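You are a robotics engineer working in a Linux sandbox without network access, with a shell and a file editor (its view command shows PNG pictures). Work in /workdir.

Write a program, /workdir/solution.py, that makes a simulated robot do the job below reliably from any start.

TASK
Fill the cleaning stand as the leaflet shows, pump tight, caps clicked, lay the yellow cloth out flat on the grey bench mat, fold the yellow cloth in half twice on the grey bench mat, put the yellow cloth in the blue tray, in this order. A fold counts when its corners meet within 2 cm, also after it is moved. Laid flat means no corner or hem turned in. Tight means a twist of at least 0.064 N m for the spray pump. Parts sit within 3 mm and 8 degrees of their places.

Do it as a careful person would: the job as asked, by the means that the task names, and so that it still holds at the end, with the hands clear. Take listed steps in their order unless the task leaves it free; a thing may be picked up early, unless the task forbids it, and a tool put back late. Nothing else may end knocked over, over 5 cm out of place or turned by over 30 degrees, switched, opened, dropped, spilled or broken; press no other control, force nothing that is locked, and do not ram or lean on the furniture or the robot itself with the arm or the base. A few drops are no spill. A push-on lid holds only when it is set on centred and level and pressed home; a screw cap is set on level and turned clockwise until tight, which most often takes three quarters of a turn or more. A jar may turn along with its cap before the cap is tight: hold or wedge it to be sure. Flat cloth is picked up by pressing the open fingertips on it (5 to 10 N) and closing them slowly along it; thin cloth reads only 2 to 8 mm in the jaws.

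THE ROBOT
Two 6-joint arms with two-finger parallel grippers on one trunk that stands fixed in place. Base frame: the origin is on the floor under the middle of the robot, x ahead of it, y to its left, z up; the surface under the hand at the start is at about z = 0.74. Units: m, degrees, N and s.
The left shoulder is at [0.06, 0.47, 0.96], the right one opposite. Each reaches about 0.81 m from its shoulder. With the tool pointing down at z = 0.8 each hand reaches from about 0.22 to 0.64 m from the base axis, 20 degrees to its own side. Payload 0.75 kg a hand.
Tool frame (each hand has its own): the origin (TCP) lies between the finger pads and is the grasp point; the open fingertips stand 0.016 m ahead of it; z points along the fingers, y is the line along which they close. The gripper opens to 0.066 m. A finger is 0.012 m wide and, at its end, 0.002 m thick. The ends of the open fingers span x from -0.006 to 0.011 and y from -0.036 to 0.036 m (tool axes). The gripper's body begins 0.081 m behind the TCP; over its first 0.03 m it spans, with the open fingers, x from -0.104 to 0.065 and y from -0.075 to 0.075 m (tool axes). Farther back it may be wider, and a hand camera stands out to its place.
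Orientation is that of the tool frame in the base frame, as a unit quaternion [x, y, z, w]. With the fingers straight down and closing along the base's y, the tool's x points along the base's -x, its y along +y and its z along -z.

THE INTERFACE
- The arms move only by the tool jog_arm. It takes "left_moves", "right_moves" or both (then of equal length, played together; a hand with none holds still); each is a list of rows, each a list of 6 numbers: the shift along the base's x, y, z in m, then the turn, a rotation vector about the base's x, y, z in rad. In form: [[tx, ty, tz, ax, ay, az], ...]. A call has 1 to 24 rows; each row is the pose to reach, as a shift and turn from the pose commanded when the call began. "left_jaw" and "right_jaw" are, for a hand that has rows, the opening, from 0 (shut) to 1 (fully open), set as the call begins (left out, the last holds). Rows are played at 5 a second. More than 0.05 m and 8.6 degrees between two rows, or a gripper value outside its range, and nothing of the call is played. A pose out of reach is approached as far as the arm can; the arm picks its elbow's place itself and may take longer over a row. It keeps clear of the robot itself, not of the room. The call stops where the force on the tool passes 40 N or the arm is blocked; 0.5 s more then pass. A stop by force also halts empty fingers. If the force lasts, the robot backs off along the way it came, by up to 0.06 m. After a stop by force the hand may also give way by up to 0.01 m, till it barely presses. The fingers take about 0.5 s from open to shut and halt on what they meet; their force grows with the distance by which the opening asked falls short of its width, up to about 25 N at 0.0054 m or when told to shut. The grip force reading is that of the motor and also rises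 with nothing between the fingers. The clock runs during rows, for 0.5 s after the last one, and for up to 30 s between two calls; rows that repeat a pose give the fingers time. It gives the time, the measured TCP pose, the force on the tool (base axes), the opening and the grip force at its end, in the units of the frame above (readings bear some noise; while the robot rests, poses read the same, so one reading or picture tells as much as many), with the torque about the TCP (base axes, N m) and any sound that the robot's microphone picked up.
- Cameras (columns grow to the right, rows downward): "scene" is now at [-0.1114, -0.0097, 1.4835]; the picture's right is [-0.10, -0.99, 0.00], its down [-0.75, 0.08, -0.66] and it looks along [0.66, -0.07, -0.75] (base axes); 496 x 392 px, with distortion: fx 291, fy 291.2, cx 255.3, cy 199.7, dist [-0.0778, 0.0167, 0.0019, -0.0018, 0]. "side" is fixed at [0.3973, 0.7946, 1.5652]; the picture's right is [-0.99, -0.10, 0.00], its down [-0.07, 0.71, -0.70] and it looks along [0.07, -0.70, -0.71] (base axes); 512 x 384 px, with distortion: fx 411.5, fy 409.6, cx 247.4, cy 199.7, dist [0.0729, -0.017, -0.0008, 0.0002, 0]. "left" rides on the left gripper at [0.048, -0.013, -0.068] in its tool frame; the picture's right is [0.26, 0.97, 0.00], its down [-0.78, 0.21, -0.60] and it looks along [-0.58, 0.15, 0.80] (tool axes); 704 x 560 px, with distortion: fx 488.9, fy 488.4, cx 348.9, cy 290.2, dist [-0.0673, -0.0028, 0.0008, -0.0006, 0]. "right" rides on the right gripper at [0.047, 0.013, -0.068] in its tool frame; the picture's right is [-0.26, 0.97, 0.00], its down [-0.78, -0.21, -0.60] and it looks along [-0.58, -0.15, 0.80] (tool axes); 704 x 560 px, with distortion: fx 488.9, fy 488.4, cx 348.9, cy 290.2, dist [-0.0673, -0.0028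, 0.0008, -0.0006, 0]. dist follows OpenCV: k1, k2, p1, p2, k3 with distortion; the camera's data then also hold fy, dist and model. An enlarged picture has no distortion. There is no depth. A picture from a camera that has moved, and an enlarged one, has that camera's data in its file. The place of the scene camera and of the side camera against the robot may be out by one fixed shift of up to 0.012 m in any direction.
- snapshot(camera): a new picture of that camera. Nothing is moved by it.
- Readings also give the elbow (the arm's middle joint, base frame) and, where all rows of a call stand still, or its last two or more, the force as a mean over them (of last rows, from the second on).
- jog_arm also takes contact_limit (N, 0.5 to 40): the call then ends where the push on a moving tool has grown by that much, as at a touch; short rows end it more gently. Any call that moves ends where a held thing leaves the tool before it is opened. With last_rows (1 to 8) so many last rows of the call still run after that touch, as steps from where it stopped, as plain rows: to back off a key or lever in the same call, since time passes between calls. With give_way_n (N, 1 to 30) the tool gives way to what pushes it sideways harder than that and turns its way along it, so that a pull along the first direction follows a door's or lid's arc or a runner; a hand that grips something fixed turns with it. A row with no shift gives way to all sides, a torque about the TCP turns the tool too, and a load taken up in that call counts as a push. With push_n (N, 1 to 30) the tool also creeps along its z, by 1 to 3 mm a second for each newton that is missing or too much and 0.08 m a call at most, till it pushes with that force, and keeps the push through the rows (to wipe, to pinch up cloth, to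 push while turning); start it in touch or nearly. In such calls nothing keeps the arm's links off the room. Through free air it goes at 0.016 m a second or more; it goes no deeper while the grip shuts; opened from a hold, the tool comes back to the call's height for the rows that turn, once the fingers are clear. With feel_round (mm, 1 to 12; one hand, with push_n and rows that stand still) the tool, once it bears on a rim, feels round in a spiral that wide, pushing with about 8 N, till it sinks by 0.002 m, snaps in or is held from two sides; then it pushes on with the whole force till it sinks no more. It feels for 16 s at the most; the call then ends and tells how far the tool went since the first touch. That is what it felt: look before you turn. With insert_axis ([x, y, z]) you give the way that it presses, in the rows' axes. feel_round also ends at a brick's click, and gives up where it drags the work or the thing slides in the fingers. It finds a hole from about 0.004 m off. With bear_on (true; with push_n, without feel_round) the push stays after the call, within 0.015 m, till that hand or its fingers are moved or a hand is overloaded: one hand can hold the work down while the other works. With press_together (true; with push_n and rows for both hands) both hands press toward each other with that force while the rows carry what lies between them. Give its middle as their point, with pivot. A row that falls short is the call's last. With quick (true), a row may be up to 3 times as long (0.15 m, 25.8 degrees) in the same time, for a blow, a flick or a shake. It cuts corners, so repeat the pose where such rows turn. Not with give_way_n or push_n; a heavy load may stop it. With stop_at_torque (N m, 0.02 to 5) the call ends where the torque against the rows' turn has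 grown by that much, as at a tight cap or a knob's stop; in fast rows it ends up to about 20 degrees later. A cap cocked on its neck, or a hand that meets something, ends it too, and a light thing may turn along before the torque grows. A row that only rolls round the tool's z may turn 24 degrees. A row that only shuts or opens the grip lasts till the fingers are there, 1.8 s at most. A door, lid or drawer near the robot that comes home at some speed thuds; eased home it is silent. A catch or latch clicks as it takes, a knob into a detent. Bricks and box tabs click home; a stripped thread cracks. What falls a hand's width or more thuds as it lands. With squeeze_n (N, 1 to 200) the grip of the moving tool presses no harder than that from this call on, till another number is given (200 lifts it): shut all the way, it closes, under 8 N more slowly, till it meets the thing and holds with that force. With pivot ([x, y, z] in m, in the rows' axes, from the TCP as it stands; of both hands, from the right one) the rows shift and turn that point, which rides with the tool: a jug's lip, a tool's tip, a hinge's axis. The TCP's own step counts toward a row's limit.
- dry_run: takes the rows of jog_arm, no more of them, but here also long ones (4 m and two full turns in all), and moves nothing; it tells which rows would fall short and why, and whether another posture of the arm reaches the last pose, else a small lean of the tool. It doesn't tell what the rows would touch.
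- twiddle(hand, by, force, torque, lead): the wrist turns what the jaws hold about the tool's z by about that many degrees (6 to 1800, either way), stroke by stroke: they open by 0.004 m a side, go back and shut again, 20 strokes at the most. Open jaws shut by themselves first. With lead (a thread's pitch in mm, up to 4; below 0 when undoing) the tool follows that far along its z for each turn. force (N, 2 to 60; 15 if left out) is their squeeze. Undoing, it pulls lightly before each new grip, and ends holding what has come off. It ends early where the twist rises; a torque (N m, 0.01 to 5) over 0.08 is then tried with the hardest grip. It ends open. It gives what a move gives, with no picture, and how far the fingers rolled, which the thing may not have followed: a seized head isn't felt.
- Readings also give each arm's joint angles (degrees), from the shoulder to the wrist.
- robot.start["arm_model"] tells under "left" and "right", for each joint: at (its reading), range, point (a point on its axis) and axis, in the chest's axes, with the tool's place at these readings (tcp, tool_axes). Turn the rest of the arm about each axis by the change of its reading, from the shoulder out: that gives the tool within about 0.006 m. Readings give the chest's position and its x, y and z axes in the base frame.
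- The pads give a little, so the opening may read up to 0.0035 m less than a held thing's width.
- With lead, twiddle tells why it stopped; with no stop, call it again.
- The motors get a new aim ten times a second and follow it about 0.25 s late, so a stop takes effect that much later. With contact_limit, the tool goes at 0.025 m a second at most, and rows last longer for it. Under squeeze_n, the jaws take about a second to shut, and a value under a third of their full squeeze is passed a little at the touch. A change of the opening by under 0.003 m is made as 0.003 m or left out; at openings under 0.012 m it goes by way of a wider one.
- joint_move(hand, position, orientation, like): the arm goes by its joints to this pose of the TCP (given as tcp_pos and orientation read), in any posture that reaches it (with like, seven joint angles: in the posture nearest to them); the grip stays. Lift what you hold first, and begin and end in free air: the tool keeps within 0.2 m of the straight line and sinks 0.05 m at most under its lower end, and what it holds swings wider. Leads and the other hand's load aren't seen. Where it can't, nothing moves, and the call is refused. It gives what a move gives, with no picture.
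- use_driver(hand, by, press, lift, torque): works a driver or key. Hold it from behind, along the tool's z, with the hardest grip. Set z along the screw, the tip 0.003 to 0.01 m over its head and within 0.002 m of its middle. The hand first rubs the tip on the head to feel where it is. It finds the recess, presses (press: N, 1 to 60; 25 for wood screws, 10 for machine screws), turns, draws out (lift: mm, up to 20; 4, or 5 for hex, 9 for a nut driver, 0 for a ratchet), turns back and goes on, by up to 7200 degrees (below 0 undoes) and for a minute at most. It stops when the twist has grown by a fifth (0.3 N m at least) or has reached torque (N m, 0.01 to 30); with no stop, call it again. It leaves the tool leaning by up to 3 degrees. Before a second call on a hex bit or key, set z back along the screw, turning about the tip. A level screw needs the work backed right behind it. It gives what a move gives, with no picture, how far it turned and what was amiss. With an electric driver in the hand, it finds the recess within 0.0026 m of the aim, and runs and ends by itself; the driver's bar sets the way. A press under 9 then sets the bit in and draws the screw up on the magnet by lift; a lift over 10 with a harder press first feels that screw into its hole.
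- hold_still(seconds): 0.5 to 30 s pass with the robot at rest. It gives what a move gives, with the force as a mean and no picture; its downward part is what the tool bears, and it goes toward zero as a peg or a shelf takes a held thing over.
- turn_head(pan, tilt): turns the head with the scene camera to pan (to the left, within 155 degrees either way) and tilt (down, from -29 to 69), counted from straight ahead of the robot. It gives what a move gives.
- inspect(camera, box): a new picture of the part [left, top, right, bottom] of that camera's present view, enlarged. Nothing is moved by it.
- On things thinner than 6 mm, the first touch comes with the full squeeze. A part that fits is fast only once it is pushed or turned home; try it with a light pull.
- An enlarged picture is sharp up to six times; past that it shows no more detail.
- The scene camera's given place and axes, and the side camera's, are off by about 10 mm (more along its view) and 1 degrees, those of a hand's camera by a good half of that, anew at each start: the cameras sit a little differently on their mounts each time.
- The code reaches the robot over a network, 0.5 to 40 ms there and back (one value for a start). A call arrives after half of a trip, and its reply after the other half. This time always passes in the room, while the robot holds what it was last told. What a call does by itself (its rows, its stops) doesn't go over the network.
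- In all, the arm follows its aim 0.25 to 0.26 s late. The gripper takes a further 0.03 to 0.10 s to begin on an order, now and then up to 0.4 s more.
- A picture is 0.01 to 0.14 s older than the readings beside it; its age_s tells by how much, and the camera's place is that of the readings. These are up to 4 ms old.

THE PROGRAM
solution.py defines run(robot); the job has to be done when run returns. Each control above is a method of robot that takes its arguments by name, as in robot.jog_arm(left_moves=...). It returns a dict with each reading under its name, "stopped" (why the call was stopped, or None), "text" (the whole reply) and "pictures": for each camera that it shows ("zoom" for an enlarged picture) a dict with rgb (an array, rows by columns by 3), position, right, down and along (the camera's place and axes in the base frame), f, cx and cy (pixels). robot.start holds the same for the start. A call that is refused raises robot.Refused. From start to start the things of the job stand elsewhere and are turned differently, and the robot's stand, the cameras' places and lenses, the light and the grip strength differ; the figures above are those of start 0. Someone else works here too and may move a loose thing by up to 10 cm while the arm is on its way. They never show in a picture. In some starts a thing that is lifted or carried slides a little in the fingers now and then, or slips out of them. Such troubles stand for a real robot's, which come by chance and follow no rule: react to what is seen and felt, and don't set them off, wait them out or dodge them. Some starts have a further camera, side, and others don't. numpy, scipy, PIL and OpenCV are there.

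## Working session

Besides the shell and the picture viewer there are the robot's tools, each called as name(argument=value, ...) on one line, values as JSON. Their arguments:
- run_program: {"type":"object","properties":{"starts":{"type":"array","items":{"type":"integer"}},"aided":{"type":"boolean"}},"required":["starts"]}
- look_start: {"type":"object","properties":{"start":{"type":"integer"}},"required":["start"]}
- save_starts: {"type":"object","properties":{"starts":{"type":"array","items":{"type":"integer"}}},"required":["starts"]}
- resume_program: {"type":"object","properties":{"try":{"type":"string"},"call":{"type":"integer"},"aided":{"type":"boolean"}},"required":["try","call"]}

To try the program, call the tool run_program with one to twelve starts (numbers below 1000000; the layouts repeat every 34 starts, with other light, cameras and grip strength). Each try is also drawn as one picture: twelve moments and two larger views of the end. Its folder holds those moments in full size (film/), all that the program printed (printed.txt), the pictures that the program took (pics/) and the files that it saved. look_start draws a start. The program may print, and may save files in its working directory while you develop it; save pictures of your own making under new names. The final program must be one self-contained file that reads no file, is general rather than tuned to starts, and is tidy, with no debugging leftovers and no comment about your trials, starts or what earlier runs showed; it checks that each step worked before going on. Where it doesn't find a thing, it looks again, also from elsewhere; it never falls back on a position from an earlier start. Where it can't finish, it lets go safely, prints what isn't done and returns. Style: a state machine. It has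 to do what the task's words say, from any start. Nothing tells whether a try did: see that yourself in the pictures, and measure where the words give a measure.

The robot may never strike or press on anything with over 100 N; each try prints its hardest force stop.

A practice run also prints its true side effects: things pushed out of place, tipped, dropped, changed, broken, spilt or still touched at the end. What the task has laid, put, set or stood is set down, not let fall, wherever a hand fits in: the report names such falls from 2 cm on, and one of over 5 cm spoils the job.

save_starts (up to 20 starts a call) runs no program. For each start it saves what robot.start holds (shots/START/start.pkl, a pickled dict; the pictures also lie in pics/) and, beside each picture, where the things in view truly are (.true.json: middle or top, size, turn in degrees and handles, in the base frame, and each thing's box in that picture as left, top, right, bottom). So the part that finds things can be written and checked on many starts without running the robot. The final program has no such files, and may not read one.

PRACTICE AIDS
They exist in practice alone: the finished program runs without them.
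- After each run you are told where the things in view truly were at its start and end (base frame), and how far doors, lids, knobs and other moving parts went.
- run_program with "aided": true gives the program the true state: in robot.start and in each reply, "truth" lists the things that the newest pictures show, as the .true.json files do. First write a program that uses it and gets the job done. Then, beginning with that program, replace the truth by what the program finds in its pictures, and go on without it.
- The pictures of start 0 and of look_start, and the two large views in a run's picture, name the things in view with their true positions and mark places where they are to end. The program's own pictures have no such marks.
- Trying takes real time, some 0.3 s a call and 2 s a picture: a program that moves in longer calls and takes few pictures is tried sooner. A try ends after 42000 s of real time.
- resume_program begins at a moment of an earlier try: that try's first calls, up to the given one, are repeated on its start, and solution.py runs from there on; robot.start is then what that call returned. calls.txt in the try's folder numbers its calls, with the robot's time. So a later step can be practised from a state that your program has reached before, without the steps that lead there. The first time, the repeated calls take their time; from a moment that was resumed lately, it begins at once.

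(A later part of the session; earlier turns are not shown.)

```bash
cd /workdir/runs; for s in 0 10 5 29; do echo "=== $s"; grep -A45 VARIANT 010_start$s/notes.txt | cut -c1-200 | grep -v "hover\|  at \|width" | head -40; done
```

```text
=== 0
[54 71s] VARIANT press,wedge,squeeze 20 0 20
[54 71s] STROKE 328 lean 7.016709298534876e-15 [ -16.18   62.8    39.11   -0.     78.09 -160.18] [-16.25  62.8   39.1    0.    78.09 159.75]
[61 91s]   pressed p [601.5  312.27 836.  ] err [-0.65 -0.53 -1.57] [ 0.09  0.02 -0.22] lag [ 0.11 -1.33 -0.45  0.16  0.09 -0.09] F [-5.3, 0.2, -0.3] T [-0.18, 0.05, 0.02] w 0.0215
[63 92s]   turn 24 lag 0.25 Tz 0.03 F [-17.5, 4.5, 0.3] pump -152.0 bottle -11.0 rel -141.0 z [0.766, 0.855] tilt 1 1 err [-1.38  0.23 -0.72]
[65 94s]   turn 48 lag 0.14 Tz 0.1 F [-8.7, 3.0, 0.2] pump -176.0 bottle -35.0 rel -141.0 z [0.767, 0.855] tilt 1 1 err [-0.92  0.39 -0.  ]
[67 95s]   turn 72 lag 0.38 Tz 0.01 F [-13.5, 2.7, 11.2] pump 160.0 bottle -53.0 rel -147.0 z [0.765, 0.853] tilt 0 0 err [ 0.75  0.59 -1.9 ]
[69 97s]   turn 96 lag 0.35 Tz 0.03 F [-6.2, 1.7, 13.3] pump 136.0 bottle -54.0 rel -170.0 z [0.765, 0.853] tilt 0 1 err [ 0.74  0.5  -2.34]
[71 99s]   turn 120 lag 0.41 Tz 0.0 F [-6.8, 0.9, 11.8] pump 113.0 bottle -54.0 rel 167.0 z [0.765, 0.853] tilt 1 1 err [ 0.28  0.54 -2.72]
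[73 100s]   turn 144 lag 0.27 Tz 0.01 F [1.7, -0.4, 0.5] pump 88.0 bottle -54.0 rel 142.0 z [0.764, 0.853] tilt 2 2 err [-0.32  0.49 -2.53]
[75 102s]   turn 168 lag 0.25 Tz 0.06 F [13.1, -3.5, 1.9] pump 64.0 bottle -63.0 rel 127.0 z [0.764, 0.854] tilt 3 3 err [-1.13  0.9  -2.57]
[77 104s]   turn 192 lag 0.22 Tz 0.03 F [9.5, -2.3, 2.5] pump 40.0 bottle -64.0 rel 104.0 z [0.764, 0.853] tilt 2 2 err [-0.27  0.75 -3.13]
[79 106s]   turn 216 lag 0.37 Tz 0.02 F [10.1, -3.2, 0.7] pump 16.0 bottle -64.0 rel 80.0 z [0.764, 0.853] tilt 2 3 err [-0.61  1.29 -3.45]
[81 108s]   turn 240 lag 0.44 Tz 0.06 F [13.4, -3.7, 0.3] pump -8.0 bottle -68.0 rel 60.0 z [0.764, 0.853] tilt 2 2 err [-0.26  1.07 -3.49]
[83 109s]   turn 264 lag 0.45 Tz -0.05 F [23.3, -6.2, 3.8] pump -32.0 bottle -73.0 rel 41.0 z [0.764, 0.853] tilt 2 2 err [-0.21  0.54 -3.99]
[85 111s]   turn 288 lag 0.56 Tz 0.03 F [23.0, -6.0, 4.3] pump -56.0 bottle -83.0 rel 27.0 z [0.763, 0.852] tilt 1 1 err [-0.97 -0.29 -4.26]
[87 112s]   turn 312 lag 0.40 Tz -0.05 F [19.2, -5.9, 3.6] pump -80.0 bottle -85.0 rel 5.0 z [0.763, 0.852] tilt 1 1 err [-1.24  0.12 -4.29]
[89 114s]   turn 336 lag 0.32 Tz 0.0 F [21.0, -5.5, 2.6] pump -89.0 bottle -85.0 rel -4.0 z [0.763, 0.852] tilt 1 1 err [-1.34  0.33 -4.4 ]
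[92 118s] STROKE 328 lean 7.016709298534876e-15 [ -16.17   62.5    39.74   -0.     77.75 -160.17] [-16.24  62.51  39.74   0.    77.75 159.76]
[99 137s]   pressed p [601.56 312.81 835.88] err [-0.94  0.64 -0.91] [ 0.2   0.02 -0.23] lag [ 0.04 -1.14  0.23  0.05  0.11 -0.14] F [22.9, -4.7, 7.0] T [0.03, 0.25, -0.05] w 0.0215
[101 138s]   turn 24 lag -0.13 Tz 0.0 F [2.8, -1.0, 1.1] pump -112.0 bottle -104.0 rel -8.0 z [0.764, 0.853] tilt 2 2 err [-1.23  1.38 -0.37]
[103 140s]   turn 48 lag 0.29 Tz 0.03 F [-6.4, 1.7, 13.9] pump -131.0 bottle -106.0 rel -25.0 z [0.763, 0.851] tilt 0 0 err [ 0.59  0.43 -2.44]
[105 142s]   turn 72 lag 0.49 Tz 0.01 F [5.5, -1.0, 13.7] pump -155.0 bottle -106.0 rel -49.0 z [0.763, 0.851] tilt 0 0 err [ 0.11  0.56 -2.84]
[107 144s]   turn 96 lag 0.39 Tz -0.02 F [-8.0, 2.2, 12.2] pump -179.0 bottle -106.0 rel -73.0 z [0.763, 0.851] tilt 0 0 err [ 0.43  0.55 -2.87]
[109 146s]   turn 120 lag 0.36 Tz 0.04 F [19.8, -5.3, 1.6] pump 157.0 bottle -106.0 rel -97.0 z [0.762, 0.851] tilt 0 1 err [ 0.36  0.7  -3.24]
[111 147s]   turn 144 lag 0.33 Tz 0.04 F [11.8, -3.0, 0.3] pump 133.0 bottle -119.0 rel -108.0 z [0.762, 0.851] tilt 2 2 err [-1.37  0.87 -3.17]
[113 149s]   turn 168 lag 0.30 Tz 0.07 F [3.6, -0.3, 0.7] pump 109.0 bottle -122.0 rel -129.0 z [0.762, 0.851] tilt 2 2 err [-1.16  1.14 -3.2 ]
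[115 151s]   turn 192 lag 0.46 Tz 0.04 F [8.5, -1.4, 0.6] pump 85.0 bottle -137.0 rel -138.0 z [0.762, 0.851] tilt 3 3 err [-0.98  1.82 -2.99]
[117 152s]   turn 216 lag 0.34 Tz 0.01 F [9.3, -1.8, 0.9] pump 61.0 bottle -147.0 rel -152.0 z [0.762, 0.851] tilt 3 2 err [-0.31  2.22 -3.39]
[119 154s]   turn 240 lag 0.50 Tz 0.02 F [23.4, -4.6, 4.5] pump 38.0 bottle -147.0 rel -175.0 z [0.762, 0.851] tilt 2 2 err [-0.16  2.23 -3.42]
[121 155s]   turn 264 lag 0.42 Tz 0.03 F [17.6, -4.6, 1.7] pump 14.0 bottle -150.0 rel 164.0 z [0.762, 0.85] tilt 2 2 err [-0.82  1.61 -3.57]
[123 157s]   turn 288 lag 0.41 Tz 0.03 F [2.3, -0.1, 0.3] pump -10.0 bottle -167.0 rel 157.0 z [0.762, 0.851] tilt 1 1 err [-0.56  0.89 -3.41]
[125 159s]   turn 312 lag 0.37 Tz 0.08 F [6.0, -1.7, 0.7] pump -34.0 bottle -177.0 rel 143.0 z [0.761, 0.85] tilt 1 1 err [-0.6   0.83 -4.32]
[127 160s]   turn 336 lag 0.37 Tz 0.02 F [4.6, -0.8, -0.3] pump -42.0 bottle 178.0 rel 140.0 z [0.761, 0.85] tilt 1 1 err [-1.68  0.41 -4.2 ]
[132 164s]   mounted spray pump 0.8027210884353742 [-0.23  0.1  -4.26] 0.8651952850578767
[132 164s] PLAN blue cap left True cost 1 tilt [0, 0]
[140 178s]   base 0.75
[140 178s]   sight 0.6818181818181818 0.7516778523489933 [-0.02  0.13 -0.08] [ 0.15 -0.47  0.1 ]
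=== 10
[55 87s] VARIANT press,wedge,squeeze 10 0 15
[55 87s] STROKE 200 lean 7.016709298534876e-15 [-32.31  67.67  29.36  -0.    82.97 -96.31] [-32.51  67.68  29.35   0.    82.97  95.49]
[60 96s]   pressed p [549.79 161.45 833.73] err [-1.21  1.14 -5.28] [0.33 0.63 0.21] lag [-0.    0.02 -0.42  0.03  0.1  -0.15] F [-18.6, 11.4, 2.7] T [-0.25, -0.32, -0.06] w 0.0215
[62 98s]   turn 24 lag 0.14 Tz 0.01 F [-9.9, 6.4, -4.6] pump 36.0 bottle 80.0 rel -44.0 z [0.769, 0.858] tilt 2 2 err [-0.92  0.6  -1.77]
[64 100s]   turn 48 lag 0.30 Tz 0.0 F [-0.1, 1.2, -3.9] pump 12.0 bottle 57.0 rel -45.0 z [0.769, 0.858] tilt 2 2 err [-0.58  1.1  -1.65]
[66 101s]   turn 72 lag 0.20 Tz 0.05 F [-0.3, 0.5, -3.3] pump -12.0 bottle 33.0 rel -45.0 z [0.77, 0.859] tilt 2 2 err [-0.07  1.51 -1.1 ]
[68 103s]   turn 96 lag 0.35 Tz 0.02 F [18.5, -11.5, -0.6] pump -36.0 bottle 9.0 rel -45.0 z [0.77, 0.859] tilt 2 2 err [0.96 1.48 0.26]
[70 105s]   turn 120 lag 0.41 Tz 0.02 F [-6.0, 3.9, -3.1] pump -59.0 bottle -15.0 rel -44.0 z [0.772, 0.862] tilt 2 2 err [0.99 1.66 1.89]
[72 106s]   turn 144 lag 0.28 Tz 0.08 F [19.5, -11.0, -0.6] pump -84.0 bottle -40.0 rel -44.0 z [0.767, 0.857] tilt 3 3 err [ 0.02  2.67 -2.59]
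[74 108s]   turn 168 lag 0.36 Tz 0.02 F [6.9, -3.2, -2.4] pump -108.0 bottle -63.0 rel -45.0 z [0.769, 0.858] tilt 3 3 err [ 0.99  1.67 -1.28]
[76 110s]   turn 192 lag 0.26 Tz 0.04 F [9.4, -6.0, -4.4] pump -132.0 bottle -87.0 rel -45.0 z [0.767, 0.856] tilt 2 2 err [ 0.14  1.48 -3.42]
[79 114s] STROKE 200 lean 7.016709298534876e-15 [-32.24  67.64  29.52  -0.    82.85 -96.24] [-32.44  67.64  29.51   0.    82.85  95.56]
[85 131s]   pressed p [550.13 160.43 832.94] err [-1.23  0.4  -5.78] [ 0.31  0.22 -0.17] lag [ 0.13 -2.44 -0.19 -0.19  0.39  0.01] F [15.3, -10.1, -3.6] T [-0.12, -0.2, -0.03] w 0.0215
[87 132s]   turn 24 lag 0.14 Tz 0.01 F [-8.3, 5.5, -5.2] pump -165.0 bottle -120.0 rel -45.0 z [0.769, 0.857] tilt 1 1 err [-1.1   0.67 -1.8 ]
[89 134s]   turn 48 lag 0.21 Tz 0.06 F [4.2, -2.9, -3.5] pump 171.0 bottle -144.0 rel -45.0 z [0.771, 0.86] tilt 2 2 err [-0.19  0.85  0.36]
[91 135s]   turn 72 lag 0.39 Tz 0.0 F [-10.8, 8.3, -5.1] pump 147.0 bottle -168.0 rel -45.0 z [0.773, 0.861] tilt 1 1 err [0.18 0.79 1.66]
[93 137s]   turn 96 lag 0.25 Tz 0.02 F [-4.7, 3.3, -3.7] pump 123.0 bottle 169.0 rel -46.0 z [0.775, 0.864] tilt 1 1 err [0.83 0.7  4.53]
[95 139s]   turn 120 lag 0.11 Tz 0.02 F [-10.1, 6.9, -3.9] pump 99.0 bottle 145.0 rel -46.0 z [0.77, 0.858] tilt 2 2 err [-0.98  1.76 -0.95]
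[97 140s]   turn 144 lag 0.40 Tz 0.01 F [-15.6, 10.9, -3.3] pump 76.0 bottle 121.0 rel -45.0 z [0.775, 0.864] tilt 1 1 err [1.44 0.36 4.88]
[99 142s]   turn 168 lag 0.36 Tz 0.01 F [-8.0, 6.8, -5.3] pump 53.0 bottle 98.0 rel -45.0 z [0.767, 0.857] tilt 3 3 err [-0.67  2.23 -2.87]
[101 144s]   turn 192 lag 0.45 Tz 0.03 F [18.0, -10.7, -0.5] pump 29.0 bottle 74.0 rel -45.0 z [0.769, 0.858] tilt 1 1 err [0.76 0.57 0.54]
[106 148s]   mounted spray pump 0.75 [ 0.73 -0.39 -1.12] 0.465947931158764
[106 148s] PLAN blue cap right False cost 21 tilt [10, 10]
[114 166s]   in hand 0.8255813953488372 [-0.91 -3.12  1.02] 0.13120297377312862
[118 170s] PLAN blue cap left True cost 11 tilt [10, 10]
[127 187s]   base 0.7635135135135135
[127 187s]   sight 0.8823529411764706 0.6821192052980133 [ 0.3  -0.13 -0.13] [-0.32  0.51 -0.23]
[127 187s]   in hand 0.8082191780821918 [-0.27  0.   -0.98] 0.126946196015617
[128 190s]   caught [-0.86  0.73 -2.67]
[129 191s]   in [ 1.15 -0.32  2.49]
[130 192s]   press 6 [553.18 157.43 855.63] [4.7, -3.7, 13.8]
[131 193s]   press 12 [552.82 157.6  855.28] [-0.6, 1.1, 15.8]
[132 194s]   press 18 [552.57 157.84 854.95] [11.8, -6.8, 21.4]
[133 196s]   press 24 [550.81 159.21 849.56] [-3.8, 3.1, 16.5]
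=== 5
[53 79s] VARIANT press,wedge,squeeze 5 4 10
[53 79s] STROKE 328 lean 7.016709298534876e-15 [ -18.42   50.33   61.93   -0.     67.74 -162.42] [-18.5   50.34  61.92   0.    67.74 157.5 ]
[59 97s]   pressed p [542.2  309.33 836.56] err [-4.08  1.96 -4.61] [ 0.32  0.38 -0.24] lag [ 0.02 -2.88  0.43 -0.19 -0.12 -0.15] F [17.8, -5.6, -3.6] T [-0.08, -0.09, 0.02] w 0.0217
[61 98s]   turn 24 lag 0.49 Tz 0.03 F [3.3, -0.8, -7.7] pump -126.0 bottle -63.0 rel -63.0 z [0.765, 0.855] tilt 5 5 err [-5.14  2.2  -3.98]
[63 100s]   turn 48 lag 0.42 Tz 0.04 F [1.3, -1.4, -6.0] pump -150.0 bottle -65.0 rel -85.0 z [0.767, 0.857] tilt 4 4 err [-4.81  2.01 -2.26]
[65 101s]   turn 72 lag 0.43 Tz 0.03 F [-4.1, 1.7, -5.7] pump -174.0 bottle -71.0 rel -103.0 z [0.768, 0.858] tilt 4 4 err [-4.3   1.4  -0.87]
[67 103s]   turn 96 lag 0.21 Tz 0.01 F [3.3, -1.3, -4.6] pump 161.0 bottle -96.0 rel -103.0 z [0.769, 0.859] tilt 4 4 err [-4.31  1.54  0.22]
[69 105s]   turn 120 lag 0.08 Tz 0.04 F [-5.5, 2.1, -8.9] pump 136.0 bottle -106.0 rel -118.0 z [0.769, 0.859] tilt 4 4 err [-3.81  1.62  0.66]
[71 106s]   turn 144 lag 0.66 Tz 0.09 F [0.9, -0.4, -7.6] pump 113.0 bottle -106.0 rel -141.0 z [0.769, 0.859] tilt 5 5 err [-4.09  1.52  1.11]
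[73 108s]   turn 168 lag 0.21 Tz 0.03 F [-1.5, 0.4, -4.1] pump 88.0 bottle -128.0 rel -144.0 z [0.769, 0.86] tilt 5 5 err [-4.53  2.44  1.62]
[75 110s]   turn 192 lag 0.75 Tz 0.06 F [-4.3, 2.1, 6.2] pump 64.0 bottle -128.0 rel -168.0 z [0.767, 0.857] tilt 5 5 err [-3.73  2.92 -1.09]
[77 112s]   turn 216 lag 0.61 Tz 0.04 F [4.4, -0.9, 5.0] pump 40.0 bottle -129.0 rel 169.0 z [0.766, 0.855] tilt 4 4 err [-2.96  2.46 -2.66]
[79 114s]   turn 240 lag 0.69 Tz 0.03 F [9.8, -3.0, -5.9] pump 17.0 bottle -129.0 rel 146.0 z [0.765, 0.855] tilt 4 4 err [-3.45  2.75 -2.81]
[81 115s]   turn 264 lag 0.50 Tz 0.0 F [20.1, -6.5, -3.9] pump -8.0 bottle -130.0 rel 122.0 z [0.765, 0.855] tilt 4 4 err [-3.72  1.97 -2.46]
[83 117s]   turn 288 lag 0.22 Tz 0.05 F [9.8, -3.0, -5.7] pump -33.0 bottle -131.0 rel 98.0 z [0.766, 0.855] tilt 4 4 err [-3.57  1.51 -2.  ]
[85 119s]   turn 312 lag 0.16 Tz 0.02 F [12.0, -4.9, -4.6] pump -58.0 bottle -133.0 rel 75.0 z [0.765, 0.855] tilt 4 4 err [-3.91  1.2  -1.91]
[87 120s]   turn 336 lag 0.27 Tz 0.01 F [15.9, -5.0, -5.9] pump -67.0 bottle -133.0 rel 66.0 z [0.765, 0.855] tilt 4 4 err [-3.94  1.04 -1.88]
[90 126s] STROKE 336 lean 7.016709298534876e-15 [ -18.49   50.3    62.07   -0.     67.63 -162.49] [-18.55  50.3   62.07   0.    67.63 165.45]
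[97 145s]   pressed p [541.69 309.58 835.69] err [-5.16  2.56 -4.33] [ 0.11  0.33 -0.  ] lag [-0.04 -2.55 -0.13  0.01  0.23 -0.39] F [17.9, -5.2, -4.2] T [0.1, -0.06, -0.08] w 0.022
[99 146s]   turn 24 lag 0.28 Tz 0.02 F [3.0, -0.2, -6.7] pump -90.0 bottle -157.0 rel 67.0 z [0.765, 0.854] tilt 2 2 err [-3.65  2.13 -1.7 ]
[101 148s]   turn 48 lag 0.20 Tz 0.01 F [7.7, -2.1, -5.3] pump -114.0 bottle 179.0 rel 67.0 z [0.766, 0.855] tilt 3 3 err [-4.43  2.1  -1.3 ]
[103 150s]   turn 72 lag 0.10 Tz 0.01 F [4.4, -1.5, -4.2] pump -138.0 bottle 157.0 rel 65.0 z [0.767, 0.857] tilt 4 4 err [-3.74  1.8   0.95]
[105 152s]   turn 96 lag 0.09 Tz 0.04 F [-3.7, 1.9, -5.2] pump -163.0 bottle 133.0 rel 64.0 z [0.768, 0.858] tilt 4 4 err [-3.62  2.16  1.37]
[107 154s]   turn 120 lag 0.36 Tz 0.06 F [-6.5, 2.3, 5.0] pump 173.0 bottle 110.0 rel 63.0 z [0.767, 0.857] tilt 5 5 err [-3.72  2.63  0.92]
[109 155s]   turn 144 lag 0.44 Tz 0.02 F [-0.2, 0.3, 6.0] pump 149.0 bottle 109.0 rel 40.0 z [0.767, 0.856] tilt 5 5 err [-2.73  2.13  0.19]
[111 157s]   turn 168 lag 0.50 Tz 0.04 F [-0.2, 0.3, 7.6] pump 126.0 bottle 109.0 rel 17.0 z [0.766, 0.856] tilt 5 5 err [-2.72  1.43 -0.2 ]
[113 159s]   turn 192 lag 0.34 Tz 0.11 F [-6.4, 3.0, 4.0] pump 115.0 bottle 102.0 rel 13.0 z [0.763, 0.853] tilt 4 4 err [-3.76  2.25 -3.03]
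[115 161s]   turn 216 lag 0.61 Tz 0.1 F [11.7, -3.2, -5.7] pump 92.0 bottle 86.0 rel 6.0 z [0.764, 0.853] tilt 4 4 err [-4.08  2.94 -2.49]
[117 162s]   turn 240 lag 0.49 Tz 0.03 F [16.0, -5.1, -3.9] pump 68.0 bottle 77.0 rel -9.0 z [0.764, 0.853] tilt 4 4 err [-3.8   2.23 -2.22]
[119 164s]   turn 264 lag 0.38 Tz 0.02 F [11.6, -2.9, -4.8] pump 44.0 bottle 62.0 rel -18.0 z [0.764, 0.853] tilt 3 3 err [-3.56  2.18 -1.63]
[121 166s]   turn 288 lag 0.31 Tz 0.01 F [4.5, -1.0, -5.5] pump 20.0 bottle 37.0 rel -17.0 z [0.764, 0.854] tilt 3 3 err [-3.27  1.9  -1.66]
[123 168s]   turn 312 lag 0.04 Tz 0.01 F [6.5, -2.4, -5.2] pump -5.0 bottle 13.0 rel -18.0 z [0.765, 0.854] tilt 4 4 err [-3.36  1.55 -1.11]
[125 169s]   turn 336 lag 0.47 Tz 0.01 F [14.9, -4.8, -3.1] pump -21.0 bottle -3.0 rel -18.0 z [0.765, 0.854] tilt 4 4 err [-3.01  2.52 -1.06]
[130 174s]   mounted spray pump 0.7550335570469798 [-0.12 -0.55 -2.91] 0.6262487611829298
[130 174s] PLAN blue cap left True cost 1 tilt [0, 0]
[139 191s]   base 0.6904761904761905
[139 191s]   sight 0.7264150943396226 0.6688311688311688 [-0.08  0.07 -0.02] [ 0.35 -0.51  0.27]
=== 29
[54 75s] VARIANT press,wedge,squeeze 5 4 10
[54 75s] STROKE 232 lean 7.016709298534876e-15 [ -32.05   65.95   32.97   -0.     81.08 -112.05] [-32.23  65.95  32.97   0.    81.08 111.77]
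[59 85s]   pressed p [545.11 165.48 835.79] err [-1.89  1.51 -2.41] [-0.05  0.11 -0.14] lag [-0.01 -3.25  1.22  0.1  -0.5  -0.14] F [24.4, -16.3, 0.2] T [0.07, 0.09, 0.0] w 0.0219
[61 87s]   turn 24 lag 0.53 Tz 0.05 F [26.8, -16.3, 0.8] pump 114.0 bottle -50.0 rel 164.0 z [0.765, 0.855] tilt 3 3 err [-2.82  2.69 -2.05]
[63 88s]   turn 48 lag 0.41 Tz 0.05 F [-7.0, 2.8, -6.5] pump 90.0 bottle -64.0 rel 154.0 z [0.768, 0.857] tilt 3 3 err [-3.26  2.14  1.09]
[65 90s]   turn 72 lag 0.47 Tz 0.04 F [6.4, -4.4, -2.1] pump 66.0 bottle -88.0 rel 154.0 z [0.77, 0.86] tilt 3 3 err [-2.62  2.19  3.81]
[67 92s]   turn 96 lag 0.53 Tz 0.0 F [-0.6, 0.8, 6.8] pump 42.0 bottle -95.0 rel 137.0 z [0.765, 0.854] tilt 4 4 err [-2.44  1.48 -2.21]
[69 93s]   turn 120 lag 0.48 Tz 0.08 F [26.7, -17.4, -2.8] pump 21.0 bottle -95.0 rel 116.0 z [0.764, 0.854] tilt 4 4 err [-4.26  2.11 -2.62]
[71 95s]   turn 144 lag 0.46 Tz 0.04 F [-5.1, 4.5, -4.0] pump 0.0 bottle -114.0 rel 114.0 z [0.769, 0.859] tilt 4 4 err [-3.75  3.16  1.94]
[73 97s]   turn 168 lag 0.35 Tz 0.02 F [0.3, 0.4, -3.8] pump -25.0 bottle -138.0 rel 113.0 z [0.769, 0.858] tilt 3 3 err [-2.21  2.17  2.22]
[75 99s]   turn 192 lag 0.82 Tz 0.01 F [17.1, -9.0, -2.7] pump -47.0 bottle -154.0 rel 107.0 z [0.765, 0.854] tilt 4 4 err [-3.64  3.38 -1.65]
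[77 100s]   turn 216 lag 0.41 Tz 0.06 F [13.6, -9.1, -4.8] pump -72.0 bottle -158.0 rel 86.0 z [0.765, 0.855] tilt 3 3 err [-3.53  1.91 -1.25]
[79 102s]   turn 240 lag 0.41 Tz 0.01 F [16.0, -9.7, -4.2] pump -80.0 bottle -164.0 rel 84.0 z [0.766, 0.855] tilt 3 3 err [-3.32  1.72 -0.59]
[82 109s] STROKE 232 lean 7.016709298534876e-15 [ -32.15   65.78   33.29   -0.     80.93 -112.15] [-32.33  65.78  33.28   0.    80.93 111.67]
[88 124s]   pressed p [545.04 167.02 835.77] err [-2.53  4.07 -1.65] [-0.29 -0.28  0.42] lag [-0.2  -2.11 -0.86  0.11  0.88 -0.15] F [25.1, -15.2, 0.3] T [0.02, 0.21, -0.03] w 0.0216
[90 125s]   turn 24 lag 0.55 Tz 0.05 F [-12.0, 9.0, 2.9] pump -105.0 bottle -169.0 rel 64.0 z [0.764, 0.854] tilt 3 3 err [-3.36  3.82 -1.62]
[92 127s]   turn 48 lag 0.34 Tz 0.09 F [-1.8, 1.5, 3.0] pump -130.0 bottle -169.0 rel 39.0 z [0.764, 0.853] tilt 3 4 err [-3.01  3.33 -1.87]
[94 128s]   turn 72 lag 0.13 Tz 0.07 F [-9.7, 6.8, 2.4] pump -155.0 bottle -169.0 rel 14.0 z [0.764, 0.853] tilt 4 4 err [-2.6   2.51 -2.39]
[96 130s]   turn 96 lag 0.38 Tz 0.04 F [0.8, -0.2, 4.3] pump 178.0 bottle -169.0 rel -13.0 z [0.763, 0.853] tilt 4 4 err [-3.22  2.13 -2.93]
[98 132s]   turn 120 lag 0.54 Tz 0.03 F [-10.8, 8.0, 2.1] pump 154.0 bottle -169.0 rel -37.0 z [0.763, 0.853] tilt 4 4 err [-3.4   1.88 -3.1 ]
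[100 134s]   turn 144 lag 0.31 Tz 0.04 F [25.6, -15.4, -0.5] pump 131.0 bottle -169.0 rel -60.0 z [0.763, 0.853] tilt 4 4 err [-3.45  2.18 -2.75]
[102 135s]   turn 168 lag 0.38 Tz 0.08 F [10.3, -6.3, 0.7] pump 107.0 bottle -169.0 rel -84.0 z [0.763, 0.853] tilt 4 4 err [-3.73  2.73 -2.61]
[104 137s]   turn 192 lag 0.44 Tz 0.05 F [-5.1, 3.1, 0.2] pump 83.0 bottle 177.0 rel -94.0 z [0.765, 0.855] tilt 3 3 err [-3.4   2.59 -1.46]
[106 139s]   turn 216 lag 0.36 Tz -0.03 F [17.2, -10.9, -0.2] pump 58.0 bottle 153.0 rel -95.0 z [0.763, 0.852] tilt 3 3 err [-3.78  2.82 -2.8 ]
[108 140s]   turn 240 lag 0.07 Tz 0.06 F [16.2, -10.9, -0.5] pump 50.0 bottle 149.0 rel -99.0 z [0.763, 0.852] tilt 3 3 err [-4.45  3.01 -2.93]
[113 144s]   mounted spray pump 0.49324324324324326 [ 0.5  -0.68 -2.8 ] 1.6860953865563126
[113 144s] PLAN blue cap left True cost 6 tilt [5, 5]
[121 159s]   base 0.7786259541984732
[121 159s]   sight 0.7863247863247863 0.75 [ 0.28 -0.21 -0.1 ] [-0.2   0.61 -0.14]
[121 159s]   in hand 0.8584070796460177 [-0.16  0.02 -0.09] 0.34813031159270424
[122 162s]   caught [ 1.13  1.23 -0.67]
[123 164s]   in [ 1.26 -0.08  1.19]
[124 165s]   press 6 [552.25 158.89 856.37] [4.7, -3.2, 13.8]
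[125 166s]   < jog_arm  | heard: snap
[125 166s]   press 12 [550.7  159.38 853.56] [15.7, -10.1, 18.4]
[126 167s] CLICK True
[130 170s]   mounted blue cap 0.8858447488584474 [-0.34  0.56 -0.27] 0.2589548098691085
```

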